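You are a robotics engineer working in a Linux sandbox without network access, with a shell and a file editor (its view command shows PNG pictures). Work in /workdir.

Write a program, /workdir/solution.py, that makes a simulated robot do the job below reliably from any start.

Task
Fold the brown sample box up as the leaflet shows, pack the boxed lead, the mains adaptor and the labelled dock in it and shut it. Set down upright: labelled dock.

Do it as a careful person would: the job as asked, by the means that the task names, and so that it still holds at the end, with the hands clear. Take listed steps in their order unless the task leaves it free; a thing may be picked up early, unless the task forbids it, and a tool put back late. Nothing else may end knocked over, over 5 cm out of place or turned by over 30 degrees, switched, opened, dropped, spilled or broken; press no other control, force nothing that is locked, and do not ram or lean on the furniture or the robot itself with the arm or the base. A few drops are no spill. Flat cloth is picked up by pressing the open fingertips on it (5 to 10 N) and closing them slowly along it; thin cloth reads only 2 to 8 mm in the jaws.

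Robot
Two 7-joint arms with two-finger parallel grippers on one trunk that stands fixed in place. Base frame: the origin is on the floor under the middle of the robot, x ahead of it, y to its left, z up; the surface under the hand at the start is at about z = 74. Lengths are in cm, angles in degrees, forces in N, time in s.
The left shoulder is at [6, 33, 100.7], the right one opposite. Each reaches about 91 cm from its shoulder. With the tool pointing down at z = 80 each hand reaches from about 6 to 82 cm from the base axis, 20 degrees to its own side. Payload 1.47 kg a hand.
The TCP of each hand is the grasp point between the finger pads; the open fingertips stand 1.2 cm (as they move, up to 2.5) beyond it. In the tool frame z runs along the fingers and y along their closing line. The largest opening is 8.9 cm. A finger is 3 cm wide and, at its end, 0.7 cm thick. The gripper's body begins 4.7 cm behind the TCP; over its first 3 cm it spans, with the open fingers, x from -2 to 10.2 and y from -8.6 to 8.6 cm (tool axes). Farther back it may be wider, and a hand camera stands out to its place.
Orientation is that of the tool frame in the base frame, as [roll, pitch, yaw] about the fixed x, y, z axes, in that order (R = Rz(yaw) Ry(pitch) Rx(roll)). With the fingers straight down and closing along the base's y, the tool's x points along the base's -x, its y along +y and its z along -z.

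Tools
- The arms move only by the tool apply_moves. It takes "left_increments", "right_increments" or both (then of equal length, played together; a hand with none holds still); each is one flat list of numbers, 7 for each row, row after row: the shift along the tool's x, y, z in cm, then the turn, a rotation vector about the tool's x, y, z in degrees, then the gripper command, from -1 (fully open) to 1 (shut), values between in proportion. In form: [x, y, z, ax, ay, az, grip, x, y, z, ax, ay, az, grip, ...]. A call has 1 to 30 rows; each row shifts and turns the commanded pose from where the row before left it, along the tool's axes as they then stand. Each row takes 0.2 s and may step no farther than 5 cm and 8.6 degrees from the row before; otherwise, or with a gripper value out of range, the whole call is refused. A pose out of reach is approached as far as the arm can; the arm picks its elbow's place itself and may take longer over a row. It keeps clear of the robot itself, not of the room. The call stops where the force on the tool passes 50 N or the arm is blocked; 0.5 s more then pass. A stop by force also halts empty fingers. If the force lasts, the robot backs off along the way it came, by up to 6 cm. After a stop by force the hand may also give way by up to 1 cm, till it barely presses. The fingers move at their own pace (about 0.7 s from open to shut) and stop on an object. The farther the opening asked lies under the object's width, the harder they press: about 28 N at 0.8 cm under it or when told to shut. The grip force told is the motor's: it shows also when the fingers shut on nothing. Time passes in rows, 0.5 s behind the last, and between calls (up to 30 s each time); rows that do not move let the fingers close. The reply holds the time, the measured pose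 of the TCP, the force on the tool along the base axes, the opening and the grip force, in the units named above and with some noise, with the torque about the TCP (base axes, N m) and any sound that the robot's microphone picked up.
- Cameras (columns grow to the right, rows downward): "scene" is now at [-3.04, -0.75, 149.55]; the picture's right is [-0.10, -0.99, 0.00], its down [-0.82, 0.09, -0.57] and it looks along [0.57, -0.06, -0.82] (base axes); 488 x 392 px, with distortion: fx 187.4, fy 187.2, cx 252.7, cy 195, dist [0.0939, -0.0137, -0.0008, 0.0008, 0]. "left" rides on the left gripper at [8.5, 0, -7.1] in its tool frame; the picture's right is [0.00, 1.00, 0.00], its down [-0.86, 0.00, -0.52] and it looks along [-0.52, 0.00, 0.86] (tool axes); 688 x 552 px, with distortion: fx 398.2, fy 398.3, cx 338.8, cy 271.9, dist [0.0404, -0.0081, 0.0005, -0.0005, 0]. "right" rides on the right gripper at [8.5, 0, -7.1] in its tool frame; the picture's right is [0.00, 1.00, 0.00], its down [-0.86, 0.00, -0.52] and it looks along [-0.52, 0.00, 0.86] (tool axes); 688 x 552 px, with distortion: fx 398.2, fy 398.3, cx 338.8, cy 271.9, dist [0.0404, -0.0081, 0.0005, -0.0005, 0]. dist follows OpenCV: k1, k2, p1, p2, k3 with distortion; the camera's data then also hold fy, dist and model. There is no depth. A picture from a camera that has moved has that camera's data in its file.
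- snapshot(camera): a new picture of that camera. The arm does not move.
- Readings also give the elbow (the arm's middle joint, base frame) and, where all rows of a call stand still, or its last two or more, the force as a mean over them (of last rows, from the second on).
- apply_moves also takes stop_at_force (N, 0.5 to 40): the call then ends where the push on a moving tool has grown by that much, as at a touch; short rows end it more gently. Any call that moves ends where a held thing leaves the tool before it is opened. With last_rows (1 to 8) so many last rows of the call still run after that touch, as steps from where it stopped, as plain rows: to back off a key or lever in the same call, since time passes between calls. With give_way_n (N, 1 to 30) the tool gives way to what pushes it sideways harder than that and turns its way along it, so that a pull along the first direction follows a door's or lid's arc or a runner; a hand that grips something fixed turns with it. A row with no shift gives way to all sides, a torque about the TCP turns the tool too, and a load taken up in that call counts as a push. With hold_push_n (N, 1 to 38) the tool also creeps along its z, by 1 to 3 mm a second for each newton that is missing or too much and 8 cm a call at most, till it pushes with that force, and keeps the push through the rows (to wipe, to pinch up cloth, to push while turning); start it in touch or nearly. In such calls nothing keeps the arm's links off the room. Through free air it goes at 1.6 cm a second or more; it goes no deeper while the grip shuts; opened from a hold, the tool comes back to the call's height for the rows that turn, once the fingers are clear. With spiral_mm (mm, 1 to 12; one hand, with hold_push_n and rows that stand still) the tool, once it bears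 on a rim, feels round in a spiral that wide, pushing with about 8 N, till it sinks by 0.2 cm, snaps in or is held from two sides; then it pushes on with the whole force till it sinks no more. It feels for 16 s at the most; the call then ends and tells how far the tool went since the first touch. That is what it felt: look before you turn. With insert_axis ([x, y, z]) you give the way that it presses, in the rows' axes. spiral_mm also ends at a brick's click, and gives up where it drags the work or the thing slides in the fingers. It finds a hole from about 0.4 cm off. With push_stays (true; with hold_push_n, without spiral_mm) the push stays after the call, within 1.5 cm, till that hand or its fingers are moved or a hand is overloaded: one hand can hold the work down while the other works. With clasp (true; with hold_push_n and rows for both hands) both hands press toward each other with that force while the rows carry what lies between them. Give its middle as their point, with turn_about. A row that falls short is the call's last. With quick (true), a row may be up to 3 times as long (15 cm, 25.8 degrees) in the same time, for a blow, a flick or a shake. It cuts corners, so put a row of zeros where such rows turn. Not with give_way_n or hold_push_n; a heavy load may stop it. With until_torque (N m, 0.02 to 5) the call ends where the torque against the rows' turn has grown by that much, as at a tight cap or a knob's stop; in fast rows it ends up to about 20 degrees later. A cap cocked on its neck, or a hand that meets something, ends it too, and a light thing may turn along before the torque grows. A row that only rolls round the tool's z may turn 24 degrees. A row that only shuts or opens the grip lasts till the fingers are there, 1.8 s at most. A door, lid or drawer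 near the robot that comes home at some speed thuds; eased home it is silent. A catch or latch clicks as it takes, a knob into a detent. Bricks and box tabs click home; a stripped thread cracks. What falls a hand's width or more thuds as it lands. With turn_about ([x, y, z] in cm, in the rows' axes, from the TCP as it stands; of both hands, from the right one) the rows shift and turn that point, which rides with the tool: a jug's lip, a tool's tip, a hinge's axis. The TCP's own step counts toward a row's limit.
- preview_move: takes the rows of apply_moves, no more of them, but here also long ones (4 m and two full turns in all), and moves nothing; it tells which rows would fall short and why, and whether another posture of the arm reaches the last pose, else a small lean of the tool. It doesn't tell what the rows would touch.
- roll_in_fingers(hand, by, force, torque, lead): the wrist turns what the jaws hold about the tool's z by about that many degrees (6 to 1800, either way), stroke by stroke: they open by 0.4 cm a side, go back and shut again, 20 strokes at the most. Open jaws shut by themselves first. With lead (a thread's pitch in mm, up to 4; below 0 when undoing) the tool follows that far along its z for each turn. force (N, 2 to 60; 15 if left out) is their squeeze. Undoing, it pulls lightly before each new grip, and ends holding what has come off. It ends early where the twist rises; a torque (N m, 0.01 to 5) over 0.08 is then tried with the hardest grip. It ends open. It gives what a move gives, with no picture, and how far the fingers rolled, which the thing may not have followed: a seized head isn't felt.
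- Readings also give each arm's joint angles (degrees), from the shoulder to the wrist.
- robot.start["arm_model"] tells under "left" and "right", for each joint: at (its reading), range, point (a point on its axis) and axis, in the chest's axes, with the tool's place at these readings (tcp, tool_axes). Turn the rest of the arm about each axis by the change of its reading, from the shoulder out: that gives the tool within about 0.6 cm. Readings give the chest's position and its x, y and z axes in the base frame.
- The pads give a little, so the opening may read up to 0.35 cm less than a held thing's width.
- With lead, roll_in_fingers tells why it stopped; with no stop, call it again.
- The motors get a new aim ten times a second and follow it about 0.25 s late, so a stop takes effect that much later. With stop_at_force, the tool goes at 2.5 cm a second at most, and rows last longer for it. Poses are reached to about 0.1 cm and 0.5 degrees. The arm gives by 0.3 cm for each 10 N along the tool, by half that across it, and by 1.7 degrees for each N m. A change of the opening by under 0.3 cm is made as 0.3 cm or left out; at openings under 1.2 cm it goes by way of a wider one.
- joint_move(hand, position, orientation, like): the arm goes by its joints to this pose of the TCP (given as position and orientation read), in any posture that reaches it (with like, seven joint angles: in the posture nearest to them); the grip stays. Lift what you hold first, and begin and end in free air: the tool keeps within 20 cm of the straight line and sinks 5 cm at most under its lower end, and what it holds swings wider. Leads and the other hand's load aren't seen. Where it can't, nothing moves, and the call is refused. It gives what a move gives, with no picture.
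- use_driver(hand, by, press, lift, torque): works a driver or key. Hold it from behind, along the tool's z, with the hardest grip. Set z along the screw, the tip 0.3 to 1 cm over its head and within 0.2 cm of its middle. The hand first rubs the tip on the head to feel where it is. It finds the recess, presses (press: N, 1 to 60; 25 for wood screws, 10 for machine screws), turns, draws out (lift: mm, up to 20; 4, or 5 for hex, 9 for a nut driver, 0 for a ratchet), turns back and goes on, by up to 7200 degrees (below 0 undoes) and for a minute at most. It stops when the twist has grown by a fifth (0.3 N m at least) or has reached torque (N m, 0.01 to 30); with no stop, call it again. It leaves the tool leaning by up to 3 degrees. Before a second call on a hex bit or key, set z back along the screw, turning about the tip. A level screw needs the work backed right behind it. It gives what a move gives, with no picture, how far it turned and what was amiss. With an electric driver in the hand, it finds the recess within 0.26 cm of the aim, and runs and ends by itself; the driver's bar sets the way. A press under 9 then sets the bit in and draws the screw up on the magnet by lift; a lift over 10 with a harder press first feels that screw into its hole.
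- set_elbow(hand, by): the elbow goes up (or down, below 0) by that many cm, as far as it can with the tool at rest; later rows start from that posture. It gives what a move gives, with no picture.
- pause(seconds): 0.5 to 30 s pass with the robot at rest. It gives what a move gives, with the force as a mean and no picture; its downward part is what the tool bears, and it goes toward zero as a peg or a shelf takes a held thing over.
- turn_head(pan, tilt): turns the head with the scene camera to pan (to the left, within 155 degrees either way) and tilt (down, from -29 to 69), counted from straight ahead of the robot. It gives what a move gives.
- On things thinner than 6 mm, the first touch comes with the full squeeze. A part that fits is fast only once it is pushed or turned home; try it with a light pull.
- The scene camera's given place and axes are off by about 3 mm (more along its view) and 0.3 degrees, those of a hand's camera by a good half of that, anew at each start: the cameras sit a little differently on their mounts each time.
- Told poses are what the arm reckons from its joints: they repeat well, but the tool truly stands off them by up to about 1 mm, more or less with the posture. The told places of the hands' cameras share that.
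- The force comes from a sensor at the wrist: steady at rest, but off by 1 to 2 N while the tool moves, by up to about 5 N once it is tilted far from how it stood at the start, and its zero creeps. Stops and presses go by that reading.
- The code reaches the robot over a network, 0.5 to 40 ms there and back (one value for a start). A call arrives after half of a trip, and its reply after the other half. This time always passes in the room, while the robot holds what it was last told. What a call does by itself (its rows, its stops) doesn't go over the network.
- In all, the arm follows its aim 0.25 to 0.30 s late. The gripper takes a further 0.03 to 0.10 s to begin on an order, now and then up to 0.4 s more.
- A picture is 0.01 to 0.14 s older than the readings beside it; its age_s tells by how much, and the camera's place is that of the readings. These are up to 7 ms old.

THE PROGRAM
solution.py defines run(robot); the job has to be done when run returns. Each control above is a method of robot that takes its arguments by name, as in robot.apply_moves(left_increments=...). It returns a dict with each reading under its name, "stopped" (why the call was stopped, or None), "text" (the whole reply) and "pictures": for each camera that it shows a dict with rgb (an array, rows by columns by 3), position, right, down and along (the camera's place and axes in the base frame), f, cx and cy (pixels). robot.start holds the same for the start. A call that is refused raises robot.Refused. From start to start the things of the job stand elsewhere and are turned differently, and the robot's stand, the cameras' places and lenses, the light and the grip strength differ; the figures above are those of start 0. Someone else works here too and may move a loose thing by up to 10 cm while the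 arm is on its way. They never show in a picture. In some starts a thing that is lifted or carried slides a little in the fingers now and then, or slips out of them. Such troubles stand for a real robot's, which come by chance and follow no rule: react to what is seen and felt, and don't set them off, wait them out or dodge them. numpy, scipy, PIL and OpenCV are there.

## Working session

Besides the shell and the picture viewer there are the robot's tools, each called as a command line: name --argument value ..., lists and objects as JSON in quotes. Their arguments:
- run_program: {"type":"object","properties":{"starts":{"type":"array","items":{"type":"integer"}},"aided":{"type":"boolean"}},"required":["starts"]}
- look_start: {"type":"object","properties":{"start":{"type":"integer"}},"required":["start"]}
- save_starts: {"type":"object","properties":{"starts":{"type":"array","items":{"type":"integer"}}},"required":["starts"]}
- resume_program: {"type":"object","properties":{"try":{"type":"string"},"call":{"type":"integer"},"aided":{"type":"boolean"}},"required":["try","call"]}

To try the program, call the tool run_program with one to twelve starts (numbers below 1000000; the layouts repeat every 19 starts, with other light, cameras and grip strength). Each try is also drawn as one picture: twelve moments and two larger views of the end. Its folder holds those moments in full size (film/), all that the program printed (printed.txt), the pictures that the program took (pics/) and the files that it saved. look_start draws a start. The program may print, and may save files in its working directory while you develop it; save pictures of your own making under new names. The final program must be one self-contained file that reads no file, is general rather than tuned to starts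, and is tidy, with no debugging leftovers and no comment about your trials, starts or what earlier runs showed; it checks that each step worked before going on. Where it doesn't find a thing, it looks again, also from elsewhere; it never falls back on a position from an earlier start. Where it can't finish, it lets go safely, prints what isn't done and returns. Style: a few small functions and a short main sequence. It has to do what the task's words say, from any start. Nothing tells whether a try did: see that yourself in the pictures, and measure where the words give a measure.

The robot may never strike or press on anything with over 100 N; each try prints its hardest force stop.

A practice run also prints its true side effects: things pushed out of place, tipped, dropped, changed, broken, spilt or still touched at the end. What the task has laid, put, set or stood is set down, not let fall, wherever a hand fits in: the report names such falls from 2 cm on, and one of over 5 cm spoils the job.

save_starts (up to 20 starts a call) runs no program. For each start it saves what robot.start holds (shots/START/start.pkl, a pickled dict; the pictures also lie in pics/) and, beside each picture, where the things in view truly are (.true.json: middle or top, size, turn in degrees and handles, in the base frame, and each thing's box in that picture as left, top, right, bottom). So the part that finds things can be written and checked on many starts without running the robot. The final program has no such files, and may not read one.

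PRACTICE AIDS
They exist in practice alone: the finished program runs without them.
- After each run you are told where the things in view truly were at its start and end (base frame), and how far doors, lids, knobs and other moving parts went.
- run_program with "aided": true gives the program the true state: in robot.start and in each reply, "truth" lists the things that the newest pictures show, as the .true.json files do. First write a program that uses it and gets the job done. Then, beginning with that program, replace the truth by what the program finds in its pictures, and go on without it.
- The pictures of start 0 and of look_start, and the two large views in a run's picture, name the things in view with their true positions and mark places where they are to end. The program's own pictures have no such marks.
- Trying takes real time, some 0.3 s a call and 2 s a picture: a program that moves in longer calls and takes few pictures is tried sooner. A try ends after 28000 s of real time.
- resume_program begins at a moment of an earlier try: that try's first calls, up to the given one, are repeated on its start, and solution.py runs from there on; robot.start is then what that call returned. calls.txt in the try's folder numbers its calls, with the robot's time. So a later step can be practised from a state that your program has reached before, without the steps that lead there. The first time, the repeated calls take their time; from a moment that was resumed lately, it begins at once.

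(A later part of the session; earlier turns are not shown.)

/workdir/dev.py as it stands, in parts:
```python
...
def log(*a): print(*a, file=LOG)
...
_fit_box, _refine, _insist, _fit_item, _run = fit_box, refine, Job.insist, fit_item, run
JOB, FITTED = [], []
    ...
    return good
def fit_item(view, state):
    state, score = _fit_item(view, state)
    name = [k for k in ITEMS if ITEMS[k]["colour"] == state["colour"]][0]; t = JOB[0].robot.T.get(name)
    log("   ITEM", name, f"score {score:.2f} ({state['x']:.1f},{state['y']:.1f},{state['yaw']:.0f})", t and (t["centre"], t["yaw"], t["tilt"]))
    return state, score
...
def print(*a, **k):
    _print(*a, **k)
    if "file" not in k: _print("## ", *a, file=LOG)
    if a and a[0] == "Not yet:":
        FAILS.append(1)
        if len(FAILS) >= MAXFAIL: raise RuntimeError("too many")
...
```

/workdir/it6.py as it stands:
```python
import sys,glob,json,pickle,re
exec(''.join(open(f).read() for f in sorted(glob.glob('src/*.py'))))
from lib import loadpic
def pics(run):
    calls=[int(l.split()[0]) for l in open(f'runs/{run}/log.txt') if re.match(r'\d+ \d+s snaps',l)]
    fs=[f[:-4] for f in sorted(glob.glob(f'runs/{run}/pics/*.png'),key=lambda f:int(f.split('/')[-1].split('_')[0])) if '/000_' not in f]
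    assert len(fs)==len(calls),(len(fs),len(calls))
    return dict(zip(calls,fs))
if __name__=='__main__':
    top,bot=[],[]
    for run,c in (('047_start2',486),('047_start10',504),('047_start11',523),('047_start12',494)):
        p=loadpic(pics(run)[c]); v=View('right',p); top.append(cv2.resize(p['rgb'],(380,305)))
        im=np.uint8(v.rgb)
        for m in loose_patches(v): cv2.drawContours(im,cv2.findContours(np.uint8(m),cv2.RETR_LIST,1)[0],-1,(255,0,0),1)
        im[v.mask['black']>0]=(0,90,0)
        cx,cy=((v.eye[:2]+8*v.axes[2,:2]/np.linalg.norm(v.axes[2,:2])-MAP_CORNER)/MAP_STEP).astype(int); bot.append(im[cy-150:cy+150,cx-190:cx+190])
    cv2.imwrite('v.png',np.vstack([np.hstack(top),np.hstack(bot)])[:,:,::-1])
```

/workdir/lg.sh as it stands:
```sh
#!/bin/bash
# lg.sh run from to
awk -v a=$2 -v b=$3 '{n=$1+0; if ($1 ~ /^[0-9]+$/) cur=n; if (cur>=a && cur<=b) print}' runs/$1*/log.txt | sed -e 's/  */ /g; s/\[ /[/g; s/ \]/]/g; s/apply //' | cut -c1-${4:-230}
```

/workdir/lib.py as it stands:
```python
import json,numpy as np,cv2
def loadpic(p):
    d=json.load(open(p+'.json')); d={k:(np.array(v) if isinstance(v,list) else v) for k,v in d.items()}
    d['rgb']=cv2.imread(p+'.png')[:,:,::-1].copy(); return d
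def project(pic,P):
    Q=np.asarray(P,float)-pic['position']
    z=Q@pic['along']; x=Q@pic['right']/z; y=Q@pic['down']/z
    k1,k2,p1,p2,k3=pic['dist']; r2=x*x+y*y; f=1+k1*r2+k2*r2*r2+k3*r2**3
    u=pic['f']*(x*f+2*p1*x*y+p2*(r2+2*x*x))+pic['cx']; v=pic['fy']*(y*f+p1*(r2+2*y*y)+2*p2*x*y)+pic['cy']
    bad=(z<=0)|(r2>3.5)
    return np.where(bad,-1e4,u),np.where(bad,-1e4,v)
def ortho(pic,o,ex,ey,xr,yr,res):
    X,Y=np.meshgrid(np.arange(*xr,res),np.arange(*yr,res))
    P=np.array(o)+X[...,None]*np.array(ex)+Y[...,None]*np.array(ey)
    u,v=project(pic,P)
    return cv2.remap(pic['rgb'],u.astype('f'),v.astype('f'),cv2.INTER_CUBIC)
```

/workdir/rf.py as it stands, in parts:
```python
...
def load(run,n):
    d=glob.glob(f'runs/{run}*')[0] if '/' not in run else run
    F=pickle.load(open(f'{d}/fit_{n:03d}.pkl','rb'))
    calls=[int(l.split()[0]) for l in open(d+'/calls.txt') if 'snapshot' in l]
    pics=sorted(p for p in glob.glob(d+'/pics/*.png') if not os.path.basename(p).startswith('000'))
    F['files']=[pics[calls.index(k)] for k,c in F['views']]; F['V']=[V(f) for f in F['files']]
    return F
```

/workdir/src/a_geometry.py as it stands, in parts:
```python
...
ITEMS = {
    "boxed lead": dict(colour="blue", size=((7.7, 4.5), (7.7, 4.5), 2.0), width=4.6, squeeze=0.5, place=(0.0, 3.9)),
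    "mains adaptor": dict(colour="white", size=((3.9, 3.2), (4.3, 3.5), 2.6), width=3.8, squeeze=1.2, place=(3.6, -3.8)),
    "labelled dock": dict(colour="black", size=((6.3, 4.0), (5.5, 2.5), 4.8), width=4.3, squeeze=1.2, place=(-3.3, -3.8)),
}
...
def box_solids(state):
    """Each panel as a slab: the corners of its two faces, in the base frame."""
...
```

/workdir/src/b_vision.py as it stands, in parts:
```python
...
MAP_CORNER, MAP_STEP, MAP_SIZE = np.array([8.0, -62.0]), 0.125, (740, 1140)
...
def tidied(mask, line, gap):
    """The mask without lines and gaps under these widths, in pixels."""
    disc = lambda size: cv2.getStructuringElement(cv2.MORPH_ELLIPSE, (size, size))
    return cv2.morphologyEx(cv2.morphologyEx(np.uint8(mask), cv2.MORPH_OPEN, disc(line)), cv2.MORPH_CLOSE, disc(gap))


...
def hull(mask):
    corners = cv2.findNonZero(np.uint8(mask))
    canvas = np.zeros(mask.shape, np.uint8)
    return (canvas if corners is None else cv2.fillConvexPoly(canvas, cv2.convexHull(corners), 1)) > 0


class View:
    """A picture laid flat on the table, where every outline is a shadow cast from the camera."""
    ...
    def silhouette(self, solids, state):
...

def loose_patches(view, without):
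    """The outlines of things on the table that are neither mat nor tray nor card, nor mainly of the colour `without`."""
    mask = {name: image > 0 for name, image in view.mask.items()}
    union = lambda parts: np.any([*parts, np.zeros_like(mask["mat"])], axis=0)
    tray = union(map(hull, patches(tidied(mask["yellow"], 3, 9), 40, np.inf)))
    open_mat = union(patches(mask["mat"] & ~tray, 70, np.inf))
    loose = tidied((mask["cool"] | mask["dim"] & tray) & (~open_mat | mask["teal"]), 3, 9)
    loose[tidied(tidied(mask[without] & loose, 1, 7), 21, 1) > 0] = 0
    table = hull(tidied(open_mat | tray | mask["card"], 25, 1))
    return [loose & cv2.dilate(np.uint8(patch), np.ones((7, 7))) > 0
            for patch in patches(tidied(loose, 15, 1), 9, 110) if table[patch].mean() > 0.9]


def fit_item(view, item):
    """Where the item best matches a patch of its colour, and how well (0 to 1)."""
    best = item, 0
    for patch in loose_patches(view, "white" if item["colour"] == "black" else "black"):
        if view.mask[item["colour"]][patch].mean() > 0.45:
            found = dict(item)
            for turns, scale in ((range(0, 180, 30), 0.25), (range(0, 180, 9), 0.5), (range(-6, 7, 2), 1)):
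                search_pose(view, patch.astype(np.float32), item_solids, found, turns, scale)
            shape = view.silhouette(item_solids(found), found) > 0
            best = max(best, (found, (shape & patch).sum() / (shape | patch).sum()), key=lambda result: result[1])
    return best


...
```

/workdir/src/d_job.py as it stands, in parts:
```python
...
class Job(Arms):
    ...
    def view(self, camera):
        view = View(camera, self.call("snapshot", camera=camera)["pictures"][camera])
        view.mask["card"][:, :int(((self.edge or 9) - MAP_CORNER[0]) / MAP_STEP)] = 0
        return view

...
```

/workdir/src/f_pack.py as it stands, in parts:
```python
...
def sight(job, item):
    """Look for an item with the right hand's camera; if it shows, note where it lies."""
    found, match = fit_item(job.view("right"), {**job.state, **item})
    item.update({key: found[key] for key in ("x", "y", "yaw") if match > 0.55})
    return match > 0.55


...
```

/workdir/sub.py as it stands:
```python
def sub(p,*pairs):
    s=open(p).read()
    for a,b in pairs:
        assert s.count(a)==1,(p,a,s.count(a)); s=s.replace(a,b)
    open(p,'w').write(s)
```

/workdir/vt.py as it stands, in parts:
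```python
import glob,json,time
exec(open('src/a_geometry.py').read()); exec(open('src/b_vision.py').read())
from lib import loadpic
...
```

```bash
cd /workdir; grep -n "== CP\|##" runs/055_start11/log.txt | tail -16; awk '/STEP pack/{f=1} f' runs/055_start11/log.txt | grep -E "ITEM|##|CP|\{|STOP|grip<pick" | sed -e 's/  */ /g; s/\[ /[/g; s/ \]/]/g; s/apply //' | cut -c1-210 | tail -75
```

```text
376:== CP 326 bend<bend_lid
423:== CP 368 bend<bend_lid
457:== CP 399 bend<bend_lid
508:== CP 445 STEP pack
516:== CP 451 pack_item<pack
553:== CP 481 pack_item<pack
574:##  Not yet: the fingers missed it
596:== CP 515 pack_item<pack
620:##  Not yet: it does not stay as it should
656:##  Not yet: it is not to be seen
682:##  Not yet: it does not stay as it should
710:##  Not yet: it does not stay as it should
738:##  Not yet: it does not stay as it should
739:##  TROUBLE it does not stay as it should
757:== CP 626 END
759:##  t=1324 calls=627 (47.8,16.5,88.6) err(0.0,-0.0,-0.4) tilt 0/0 fr=89/90 to=90/84 in=90/95 ba=25/26 fl=55/56 s+=88/89 w+=92/90 e++=87/90 e-+=86/84 s-=92/89 w-=93/92 e+-=87/90 e--=87/83
 ITEM boxed lead score 0.90 (65.4,-38.4,5) ([65.7, -38.3, 75.4], -175.0, 0)
 ITEM boxed lead score 0.86 (65.5,-38.4,3) ([65.7, -38.3, 75.4], -175.0, 0)
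472 1043s grip<pick<pack_item r[65.5 -38.4 76.9] F[-0.3 -0.9 -0.1] w4.5/14 
473 1050s carry<pack_item<pack r[55.5 1.3 93.5] F[-0.5 -1. -0.8] w4.5/13 {lead[55.7 1.6 92.1 -115. 0.]} 
474 1052s carry<pack_item<pack r[51.7 16.4 93.5] F[-0.1 -1.4 -0.4] w4.5/13 {lead[51.7 16.7 92. -91. 0.]} 
476 1059s set_down<carry<pack_item r[51.7 16.4 78.5] F[-0.3 -0.7 -0.4] w4.5/14 {lead[51.7 16.7 77.1 -91. 0.]} 
477 1059s set_down<carry<pack_item r[51.7 16.4 78.1] F[-0.5 -0.8 -0.6] w4.5/14 {lead[51.7 16.7 76.6 -91. 0.]} 
478 1063s set_down<carry<pack_item r[51.7 16.5 76.8] F[-0.5 -0.9 0.4] w4.5/13 {lead[51.7 16.8 75.3 -91. 0.]} STOP stopped in row 14 (right hand): the force on the tool changed by as much as was asked; the comma
 ITEM boxed lead score 0.96 (51.5,16.7,87) ([51.7, 16.8, 75.3], -91.0, 0)
== CP 481 pack_item<pack
 ITEM mains adaptor score 0.90 (65.2,-30.2,0) ([65.3, -30.1, 75.7], 180.0, 0)
 ITEM mains adaptor score 0.89 (65.3,-30.2,0) ([65.3, -30.1, 75.7], 180.0, 0)
490 1079s pick<pack_item<pack r[65.3 -30.3 77.1] F[-0.2 -0.9 -0.1] w5.9/0 {adaptor[66.6 -36.8 75.7 180. 0.]} 
491 1081s grip<pick<pack_item r[65.3 -30.3 77.1] F[-0.2 -0.8 -0.1] w2.6/0 
492 1082s grip<pick<pack_item r[65.3 -30.3 77.1] F[-0.2 -0.8 -0.1] w1.5/0 
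## Not yet: the fingers missed it
 ITEM mains adaptor score 0.97 (66.6,-36.8,0) ([66.6, -36.8, 75.7], 180.0, 0)
 ITEM mains adaptor score 0.87 (66.6,-37.0,0) ([66.6, -36.8, 75.7], 180.0, 0)
506 1103s grip<pick<pack_item r[66.6 -37. 77.1] F[-0.3 -0.6 -0.3] w3.8/28 
507 1110s carry<pack_item<pack r[51.4 1.7 93.7] F[-0.2 -0.9 -0.6] w3.8/28 {adaptor[51.4 1.8 92.3 -120. 0.]} 
508 1112s carry<pack_item<pack r[44. 20.1 93.7] F[-0.5 -0.8 -0.6] w3.8/28 {adaptor[44. 20.2 92.2 -91. 0.]} 
510 1119s set_down<carry<pack_item r[44.1 20.1 78.5] F[-0.4 -0.4 -0.6] w3.8/28 {adaptor[44.1 20.2 77.1 -91. 0.]} 
512 1123s set_down<carry<pack_item r[44.1 20.2 77.] F[-0.2 -0.6 0.2] w3.8/28 {adaptor[44.1 20.3 75.6 -91. 0.]} STOP stopped in row 12 (right hand): the force on the tool changed by as much as was asked; the com
 ITEM mains adaptor score 0.91 (44.1,20.2,90) ([44.1, 20.3, 75.6], -91.0, 0)
== CP 515 pack_item<pack
 ITEM labelled dock score 0.88 (64.7,-22.1,95) ([64.9, -21.6, 76.8], -173.0, 0)
 ITEM labelled dock score 0.94 (64.9,-21.7,95) ([64.9, -21.6, 76.8], -173.0, 0)
525 1142s grip<pick<pack_item r[64.8 -21.6 77.1] F[-0.3 -0.9 0.4] w4.4/28 
526 1149s carry<pack_item<pack r[43.9 13.3 93.8] F[0.1 -0.8 -0.3] w4.4/28 {dock[43.9 13.3 93.5 179. 0.]} 
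529 1156s set_down<carry<pack_item r[43.9 13.3 78.7] F[0. -0.6 -0.6] w4.4/28 {dock[43.9 13.3 78.5 179. 0.]} 
530 1157s set_down<carry<pack_item r[43.9 13.4 78.3] F[-0.3 -0.8 -0.7] w4.4/28 {dock[43.9 13.3 78. 179. 0.]} 
531 1160s set_down<carry<pack_item r[43.9 13.3 77.] F[-0.7 -0.8 0.] w4.4/28 {dock[43.9 13.3 76.7 179. 0.]} STOP stopped in row 13 (right hand): the force on the tool changed by as much as was asked; the command
 ITEM labelled dock score 0.00 (64.9,-21.7,95) ([43.9, 13.3, 76.7], 179.0, 0)
## Not yet: it does not stay as it should
 ITEM labelled dock score 0.00 (64.9,-21.7,95) ([43.9, 13.3, 76.7], 179.0, 0)
 ITEM labelled dock score 0.76 (43.2,13.2,91) ([43.9, 13.3, 76.7], 179.0, 0)
 ITEM labelled dock score 0.00 (43.2,13.2,91) ([43.9, 13.3, 76.7], 179.0, 0)
 ITEM labelled dock score 0.00 (43.2,13.2,91) ([43.9, 13.3, 76.7], 179.0, 0)
 ITEM labelled dock score 0.00 (43.2,13.2,91) ([43.9, 13.3, 76.7], 179.0, 0)
 ITEM labelled dock score 0.00 (43.2,13.2,91) ([43.9, 13.3, 76.7], 179.0, 0)
## Not yet: it is not to be seen
 ITEM labelled dock score 0.00 (43.2,13.2,91) ([43.9, 13.3, 76.7], 179.0, 0)
 ITEM labelled dock score 0.75 (43.4,13.3,93) ([43.9, 13.3, 76.7], 179.0, 0)
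 ITEM labelled dock score 0.80 (44.0,12.4,-92) ([43.9, 13.3, 76.7], 179.0, 0)
574 1225s grip<pick<pack_item r[44. 12.4 77.] F[-0.4 -0.7 0.1] w4.4/27 
575 1228s carry<pack_item<pack r[44. 13.3 93.7] F[-0.1 -1. -0.8] w4.4/28 {dock[44. 14.2 93.4 179. 0.]} 
577 1234s set_down<carry<pack_item r[44. 13.3 78.7] F[-0.1 -0.9 -0.7] w4.4/28 {dock[44. 14.2 78.4 179. 0.]} 
578 1235s set_down<carry<pack_item r[44. 13.3 78.2] F[-0.3 -0.4 -0.3] w4.4/28 {dock[44. 14.2 77.9 179. 0.]} 
579 1238s set_down<carry<pack_item r[44. 13.2 77.1] F[0.1 -0.7 0.1] w4.4/28 {dock[44. 14.2 76.7 179. 0.]} STOP stopped in row 12 (right hand): the force on the tool changed by as much as was asked; the commande
 ITEM labelled dock score 0.00 (44.0,12.4,-92) ([44.0, 14.2, 76.7], 179.0, 0)
## Not yet: it does not stay as it should
 ITEM labelled dock score 0.00 (44.0,12.4,-92) ([44.0, 14.2, 76.7], 179.0, 0)
 ITEM labelled dock score 0.74 (43.2,14.6,-81) ([44.0, 14.2, 76.7], 179.0, 0)
 ITEM labelled dock score 0.85 (44.1,14.2,90) ([44.0, 14.2, 76.7], 179.0, 0)
596 1266s grip<pick<pack_item r[44.1 14.2 77.] F[-0.1 -0.6 0.1] w4.4/28 
597 1268s carry<pack_item<pack r[43.9 13.2 93.7] F[-0.4 -0.7 -0.5] w4.4/28 {dock[43.9 13.2 93.5 178. 0.]} 
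599 1275s set_down<carry<pack_item r[43.9 13.2 78.7] F[0. -0.7 -0.6] w4.4/28 {dock[43.9 13.2 78.4 178. 0.]} 
600 1276s set_down<carry<pack_item r[43.9 13.2 78.2] F[-0.3 -1. -0.7] w4.4/28 {dock[43.9 13.2 77.9 178. 0.]} 
601 1279s set_down<carry<pack_item r[43.9 13.2 77.] F[0.1 -0.6 0.2] w4.4/28 {dock[43.9 13.2 76.7 178. 0.]} STOP stopped in row 13 (right hand): the force on the tool changed by as much as was asked; the command
 ITEM labelled dock score 0.00 (44.1,14.2,90) ([43.9, 13.2, 76.7], 178.0, 0)
## Not yet: it does not stay as it should
 ITEM labelled dock score 0.00 (44.1,14.2,90) ([43.9, 13.2, 76.7], 178.0, 0)
 ITEM labelled dock score 0.77 (43.2,13.1,97) ([43.9, 13.2, 76.7], 178.0, 0)
 ITEM labelled dock score 0.80 (44.0,12.3,-92) ([43.9, 13.2, 76.7], 178.0, 0)
618 1307s grip<pick<pack_item r[44. 12.3 77.] F[-0.4 -1. -0.1] w4.4/28 
619 1309s carry<pack_item<pack r[44. 13.2 93.8] F[-0.1 -1.2 -0.8] w4.4/28 {dock[44. 14.1 93.5 178. 0.]} 
621 1316s set_down<carry<pack_item r[44. 13.2 78.7] F[-0.2 -1. -0.7] w4.4/28 {dock[44. 14.2 78.4 178. 0.]} 
622 1317s set_down<carry<pack_item r[44. 13.2 78.2] F[-0.2 -0.9 -0.5] w4.4/28 {dock[44. 14.2 78. 178. 0.]} 
623 1320s set_down<carry<pack_item r[44. 13.2 77.] F[-0.4 -0.9 -0.2] w4.4/28 {dock[44. 14.2 76.7 178. 0.]} STOP stopped in row 13 (right hand): the force on the tool changed by as much as was asked; the command
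 ITEM labelled dock score 0.00 (44.0,12.3,-92) ([44.0, 14.2, 76.7], 178.0, 0)
## Not yet: it does not stay as it should
## TROUBLE it does not stay as it should
 pack_item(job, {**item, "x": job.tray[0], "y": job.tray[1], "yaw": 0.0})
== CP 626 END
## t=1324 calls=627 (47.8,16.5,88.6) err(0.0,-0.0,-0.4) tilt 0/0 fr=89/90 to=90/84 in=90/95 ba=25/26 fl=55/56 s+=88/89 w+=92/90 e++=87/90 e-+=86/84 s-=92/89 w-=93/92 e+-=87/90 e--=87/83
```

```bash
cd /workdir; python3 - <<'E'
exec(open('it6.py').read().split("if __name__")[0])
top,bot=[],[]
P=pics('055_start11'); print([c for c in P if c>525])
for c in (534,582,604):
    if c not in P: c=min(P,key=lambda k:abs(k-c))
    p=loadpic(P[c]); v=View('right',p); top.append(cv2.resize(p['rgb'],(480,385)))
    im=np.uint8(v.rgb)
    im[v.mask['black']>0]=(0,90,0)
    for m in loose_patches(v,'white'): cv2.drawContours(im,cv2.findContours(np.uint8(m),cv2.RETR_LIST,1)[0],-1,(255,0,0),1)
    cx,cy=((np.array([44,15])-MAP_CORNER)/MAP_STEP).astype(int); bot.append(cv2.resize(im[cy-120:cy+120,cx-120:cx+120],(480,480)))
cv2.imwrite('v.png',np.vstack([np.hstack(top),np.hstack(bot)])[:,:,::-1])
E
```

```text
[528, 534, 539, 543, 545, 550, 554, 558, 561, 565, 569, 571, 576, 582, 587, 591, 593, 598, 604, 609, 613, 615, 620, 626, 627]
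```

View /workdir/v.png

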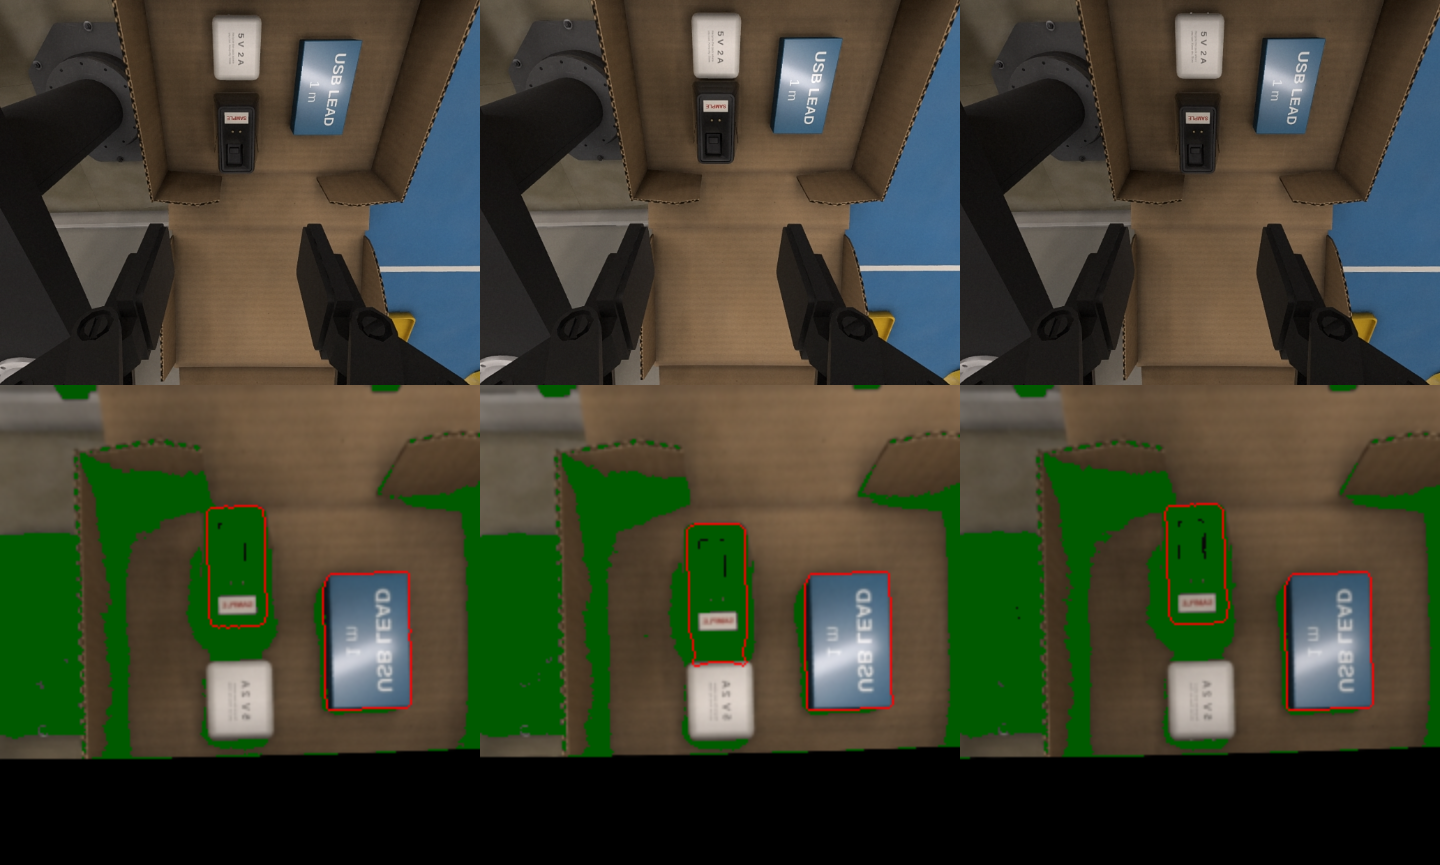

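```bash
cd /workdir; cat it7.py; python3 - <<'E'
exec(open('it6.py').read().split("if __name__")[0])
P=pics('055_start11')
bot=[]
for c in (534,582,550):
    p=loadpic(P[c]); v=View('right',p)
    v.mask["card"][:, :int((40 - MAP_CORNER[0]) / MAP_STEP)] = 0
    print(len(loose_patches(v,'white')))
    mask = {name: image > 0 for name, image in v.mask.items()}
    table = hull(tidied(mask['mat'] | mask["card"], 25, 1))
    im=np.uint8(v.rgb); im[mask['card']]=(200,120,0); cv2.drawContours(im,cv2.findContours(np.uint8(table),cv2.RETR_LIST,1)[0],-1,(255,0,0),2)
    cx,cy=((np.array([44,15])-MAP_CORNER)/MAP_STEP).astype(int); bot.append(im[cy-220:cy+160,cx-160:cx+220])
cv2.imwrite('v.png',np.hstack(bot)[:,:,::-1])
E
```

```text
exec(open('it6.py').read().split("if __name__")[0])
st0=new_state()
for run,c in (('047_start2',486),('047_start10',504),('047_start11',523),('047_start12',494)):
    p=loadpic(pics(run)[c]); v=View('right',p)
    for k,it in ITEMS.items():
        s,sc=fit_item(v,{**st0,**it,'x':45,'y':10,'yaw':0})
        top=item_solids(s)[0][1]; m=np.zeros(v.mask['white'].shape,np.uint8); cv2.fillConvexPoly(m,np.int32(v.shadow(top,s)),1)
        print(run,k,round(sc,2),np.round([s['x'],s['y'],s['yaw']],1),'white on top',v.mask['white'][m>0].mean().round(2))
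2
1
1
```

View /workdir/v.png

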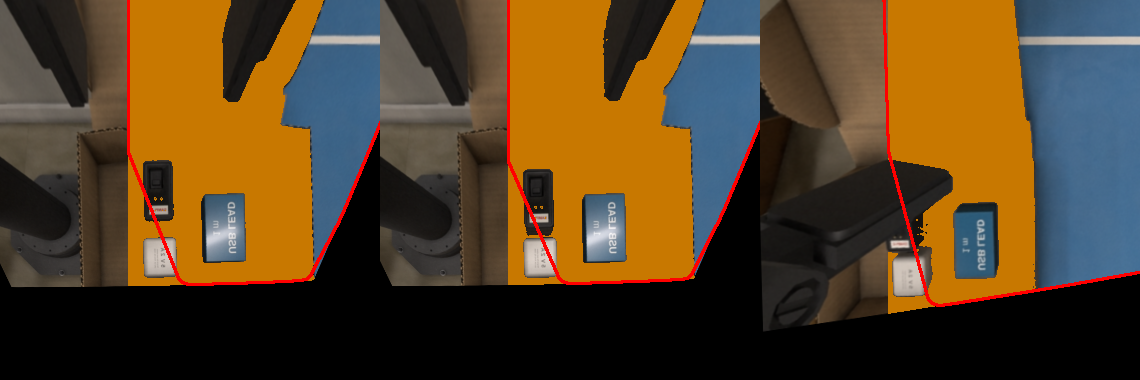

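```bash
cd /workdir; python3 - <<'E'
from sub import sub
sub('src/b_vision.py',
('''def loose_patches(view, without):
    """The outlines of things on the table that are neither mat nor tray nor card, nor mainly of the colour `without`."""''',
'''def loose_patches(view, state, without):
    """The outlines of things on the table or the box that are neither mat nor tray nor card, nor mainly of the colour `without`."""'''),
('''table = hull(tidied(open_mat | tray | mask["card"], 25, 1))''','''table = hull(tidied(open_mat | tray, 25, 1) | view.silhouette(box_solids(state), state))'''),
('''def fit_item(view, item):''','''def fit_item(view, state, item):'''),
('''loose_patches(view, "white" if''','''loose_patches(view, state, "white" if'''),
('''            found = dict(item)
''','''            found = {**state, **item}
'''))
sub('src/f_pack.py',('''fit_item(job.view("right"), {**job.state, **item})''','''fit_item(job.view("right"), job.state, item)'''))
sub('dev.py',('''def fit_item(view, state):
    state, score = _fit_item(view, state)''','''def fit_item(view, box, state):
    pickle.dump(dict(box=box, item=state, view=view.n, truth=JOB[0].robot.T), open(f"item_{JOB[0].robot.n:03d}.pkl", "wb"))
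    state, score = _fit_item(view, box, state)'''))
E
cat > it8.py <<'E'
# replay all item sightings of runs (box state from nearest earlier fit)
exec(open('it6.py').read().split("if __name__")[0])
from multiprocessing import Pool
def one(run):
    P=pics(run); out=[]; L=open(f'runs/{run}/log.txt').read().split('\n'); n=0
    fits=sorted(glob.glob(f'runs/{run}/fit_*.pkl'))
    for l in L:
        if re.match(r'\d+ \d+s',l): n=int(l.split()[0])
        m=re.match(r'\s+ITEM (.*) score (\S+) \((.*?)\) \(\[(.*?)\], (.*?),',l)
        if m:
            st=pickle.load(open([f for f in fits if int(f[-7:-4])<=n][-1],'rb'))['after']
            v=View('right',loadpic(P[n])); t=np.array(eval(m[4])); o=eval(m[3])
            s,sc=fit_item(v,st,{**ITEMS[m[1]],'x':o[0],'y':o[1],'yaw':0.})
            e=np.hypot(s['x']-t[0],s['y']-t[1])
            if abs(sc-float(m[2]))>0.05 or sc>0.55 and e>1 or sc<0.55: out.append(f"{run} {n} {m[1]} old {m[2]} new {sc:.2f} err {e:.1f} true {t[:2]}")
    return out
with Pool(6) as p:
    for o in p.map(one,[r[5:] for a in sys.argv[1:] for r in sorted(glob.glob(f'runs/{a}*'))]): print('\n'.join(o)) if o else 0
E
nproc; time python3 it8.py 055 054_start1 054_start8; awk '/STEP pack/{f=1} f' runs/055_start2/log.txt | grep -E "##|\{|STOP" | sed -e 's/  */ /g; s/\[ /[/g; s/ \]/]/g; s/apply //' | cut -c1-170 | head -24
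```

```text
2
055_start10 515 labelled dock old 0.87 new 0.87 err 1.1 true [42.9  5.2]
055_start11 534 labelled dock old 0.00 new 0.80 err 1.0 true [43.9 13.3]
055_start11 539 labelled dock old 0.00 new 0.00 err 40.8 true [43.9 13.3]
055_start11 545 labelled dock old 0.00 new 0.81 err 1.0 true [43.9 13.3]
055_start11 550 labelled dock old 0.00 new 0.00 err 0.7 true [43.9 13.3]
055_start11 554 labelled dock old 0.00 new 0.00 err 0.7 true [43.9 13.3]
055_start11 558 labelled dock old 0.00 new 0.00 err 0.7 true [43.9 13.3]
055_start11 565 labelled dock old 0.00 new 0.00 err 0.7 true [43.9 13.3]
055_start11 582 labelled dock old 0.00 new 0.86 err 0.0 true [44.  14.2]
055_start11 587 labelled dock old 0.00 new 0.00 err 1.8 true [44.  14.2]
055_start11 604 labelled dock old 0.00 new 0.79 err 1.1 true [43.9 13.2]
055_start11 609 labelled dock old 0.00 new 0.00 err 1.0 true [43.9 13.2]
055_start11 626 labelled dock old 0.00 new 0.86 err 0.0 true [44.  14.2]
055_start16 452 labelled dock old 0.71 new 0.72 err 1.0 true [39.3 17.8]
055_start2 419 boxed lead old 0.00 new 0.00 err 54.1 true [47.3 21.1]
055_start4 459 labelled dock old 0.73 new 0.73 err 1.0 true [39.2 17.6]
055_start5 483 labelled dock old 0.84 new 0.84 err 1.2 true [ 39.2 -36.8]
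054_start13 393 boxed lead old 0.81 new 0.80 err 1.1 true [ 54.4 -23.2]
391 892s grip<take_front_wall<carry_to l[43.2 25.6 85.8] F[0.1 0.5 0.3] w1.0/20 {in=93 box[43.3 20. 77.9 -180. 25.]} 
392 894s take_front_wall<carry_to<pack_item l[43.2 29.3 78.9] F[0. -0.1 0.8] w1.0/20 {box[43.4 20.9 74.2 -180. 0.]} 
393 896s grip<carry_to<pack_item l[43.2 29.3 78.9] F[0.2 0.2 0.1] w3.0/0 {to=86} 
396 902s joint swing<park<survey l[40.1 57.9 102.] F[0.3 0.5 -0.1] w3.0/0 q[-35 -11 -1 120 0 71 -36] e[5.7 32.9 130.5] {li=-1} 
407 925s carry<pack_item<pack r[50.7 8. 93.2] F[-0.1 0.1 -0.1] w4.5/13 {lead[50.7 8. 91.6 -90. 0.]} 
408 927s carry<pack_item<pack r[47.4 21.1 93.1] F[-0.1 0.1 0.] w4.5/13 {lead[47.3 21.1 91.6 -89. 0.]} 
410 930s set_down<carry<pack_item r[47.4 21.2 87.4] F[-0.3 0.1 0.2] w4.1/0 {lead[47.3 21.1 75.3 -89. 0.]} STOP stopped in row 12 (right hand): the held thing left the too
## Not yet: stopped in row 12 (right hand): the held thing left the tool; the commanded pose is now the measured one
428 961s carry<pack_item<pack r[47.3 21. 93.1] F[-0.1 0.2 -0.3] w4.5/13 {lead[47.2 21.1 91.4 -88. 0.]} 
430 968s set_down<carry<pack_item r[47.2 21. 78.1] F[-0.2 0.3 -0.3] w4.5/14 {lead[47.2 21.2 76.4 -88. 0.]} 
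431 971s set_down<carry<pack_item r[47.2 21.1 77.] F[-0.1 0.4 0.5] w4.5/13 {lead[47.2 21.2 75.3 -88. 0.]} STOP stopped in row 12 (right hand): the force on the tool chang
445 997s carry<pack_item<pack r[43.2 9.4 93.3] F[0. 0.1 -0.3] w3.8/27 {adaptor[43.1 9.4 91.9 -91. 0.]} 
446 999s carry<pack_item<pack r[39.4 24.5 93.3] F[-0.5 0.1 -0.4] w3.8/27 {adaptor[39.4 24.5 91.8 -89. 0.]} 
448 1006s set_down<carry<pack_item r[39.5 24.5 78.3] F[0.1 0.1 0.] w3.8/28 {adaptor[39.5 24.5 76.9 -89. 0.]} 
449 1010s set_down<carry<pack_item r[39.5 24.5 77.] F[0. 0. 0.7] w3.8/28 {adaptor[39.5 24.5 75.6 -89. 0.]} STOP stopped in row 14 (right hand): the force on the tool chan
460 1023s pick<pack_item<pack r[44.2 -29.5 84.4] F[0.1 0.4 0.1] w6.4/0 {dock[48.2 -29.2 76.8 -94. 0.]} 
461 1026s pick<pack_item<pack r[44.1 -29.5 77.1] F[-0.2 0.2 0.3] w6.4/0 {dock[50. -29.1 76.8 -95. 0.]} 
## Not yet: the fingers missed it
478 1060s carry<pack_item<pack r[41. 11.8 93.] F[-0.1 0.1 0.] w4.4/28 {dock[41. 11.8 92.9 -11. 1.]} 
479 1061s carry<pack_item<pack r[39.7 17.6 93.1] F[-0.3 0.2 -0.4] w4.3/28 {dock[39.7 17.7 92.9 1. 1.]} 
481 1068s set_down<carry<pack_item r[39.6 17.6 78.1] F[-0.4 0.2 -0.2] w4.3/28 {dock[39.6 17.7 77.9 1. 1.]} 
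482 1071s set_down<carry<pack_item r[39.6 17.6 76.9] F[-0.4 0.2 0.3] w4.3/28 {dock[39.6 17.7 76.7 1. 1.]} STOP stopped in row 13 (right hand): the force on the tool chang
495 1100s close_lid<shut r[43.5 8.9 88.1] F[1.1 -1.1 0.] w0.0/23 {ba=82 li=6 e-+=89 e--=89} 
496 1102s close_lid<shut r[43.5 9.6 87.5] F[0.5 -0.8 0.] w0.0/23 {ba=85} 
real	0m29.238s
user	0m55.854s
sys	0m1.204s
```

```bash
cd /workdir; python3 - <<'E'
exec(open('it6.py').read().split("if __name__")[0])
out=[]
for s in (6,9):
    p=loadpic(f'shots/{s}/pics/000_scene'); a=cv2.resize(p['rgb'][40:260,40:340],(750,550),interpolation=cv2.INTER_CUBIC); out.append(a)
top=np.hstack(out); out=[]
for s in (6,9):
    p=loadpic(f'shots/{s}/pics/000_left'); out.append(cv2.resize(p['rgb'],(750,550)))
cv2.imwrite('v.png',np.vstack([top,np.hstack(out)])[:,:,::-1])
E
./lg.sh 047_start6 0 24 220
```

```text
== CP 0 STEP find_box
1 3s joint park<survey<find_box l[40. 58.1 102.] F[-0.1 -0.3 -0.1] w8.9/0 q[-34 -11 -2 120 0 71 -36] e[5.7 33. 130.5] 
2 7s joint park<survey<find_box r[54. -31. 102.] F[-0.3 0.3 0.4] w8.9/0 q[22 1 -20 108 0 72 2] e[11.5 -32.7 130.] 
3 8s turn_ survey<find_box 
4 8s snaps scene view<dev_view<survey 
 FIT 162cm 0.1s (48.8,29.2,-121.5) err(-0.0,-0.1,-0.5) tilt 0/0
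5 8s snaps scene view<dev_view<uncover 
6 13s travel<press<uncover l[72.5 62.8 85.5] F[-0.2 0.1 0.2] w0.0/22 q[-28 46 3 75 10 42 -33] e[28. 44.3 117.3] {li=1 fl=-2} 
7 16s press<uncover<find_box l[72.6 62.9 79.1] F[-1. 0.2 6.] w0.0/23 {fl=-3 t-shirt[73. 61.7 76.9 0. 0.]} 
8 18s press<uncover<find_box l[72.7 62.9 78.9] F[-1.2 0.2 7.] w0.0/23 
9 23s travel<press<uncover r[43.1 19.9 84.2] F[-0.2 0. 0.5] w0.0/23 q[51 29 4 109 1 17 85] e[17.5 -18.1 123.8] 
10 26s press<uncover<find_box r[43.1 19.9 77.2] F[0. 0.1 0.3] w0.0/23 
11 28s press<uncover<find_box r[43.2 20. 76.6] F[-3. -3.3 9.] w0.0/22 
12 35s drag<uncover<find_box r[35.9 7.9 76.5] F[8. 13.8 29.5] w0.0/22 {fl=-2 box[43. 20.1 74.2 -30. 0.] t-shirt[71.5 59.6 76.6 0. 0.]} 
13 36s drag<uncover<find_box r[34.4 5.5 76.6] F[8.5 11.2 27.3] w0.0/22 {box[41.8 18.3 74.2 -29. 0.] t-shirt[71. 59.1 76.6 0. 0.]} 
14 38s rise<park<survey l[72.6 62.9 91.1] F[0. 0.1 0.] w0.0/23 {t-shirt[70.7 58.9 77. 0. 0.]} 
15 38s rise<park<survey r[34.1 5.2 76.8] F[-0.6 -0.5 3.] w0.0/0 {in=1 box[42.3 18.5 74.2 -30. 0.]} STOP stopped in row 2 (right hand): the force on the tool passed its limit at 127 N (the readings are from after the stop
## TROUBLE stopped in row 2 (right hand): the force on the tool passed its limit at 127 N (the readings are from after the stop); the commanded pose is now the measured one
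 uncover
 job.survey()
 ~~~~~~~~~~^^
 File "solution.py", line 573, in survey
 self.park("left", "right")
 ~~~~~~~~~^^^^^^^^^^^^^^^^^
 File "solution.py", line 493, in park
 self.rise(hand)
 ~~~~~~~~~^^^^^^
 File "solution.py", line 470, in rise
 self.move(hand, moved(pose, lift / 2 * Z), within_reach(hand, moved(pose, lift * Z)), settle=1)
 ~~~~~~~~~^^^^^^^^^^^^^^^^^^^^^^^^^^^^^^^^^^^^^^^^^^^^^^^^^^^^^^^^^^^^^^^^^^^^^^^^^^^^^^^^^^^^^^
 File "solution.py", line 462, in move
 return self.play([{hand: pose} for pose in poses], **options)
 ~~~~~~~~~^^^^^^^^^^^^^^^^^^^^^^^^^^^^^^^^^^^^^^^^^^^^^
 File "solution.py", line 456, in play
 raise Trouble(stopped or short[0])
<run_path>.Trouble: stopped in row 2 (right hand): the force on the tool passed its limit at 127 N (the readings are from after the stop); the commanded pose is now the measured one

== CP 15 END
16 38s snaps scene view<dev_view 
## t=38 calls=16 (40.0,14.9,-121.5) err(-2.3,-3.6,-1.5) tilt 0/0
```

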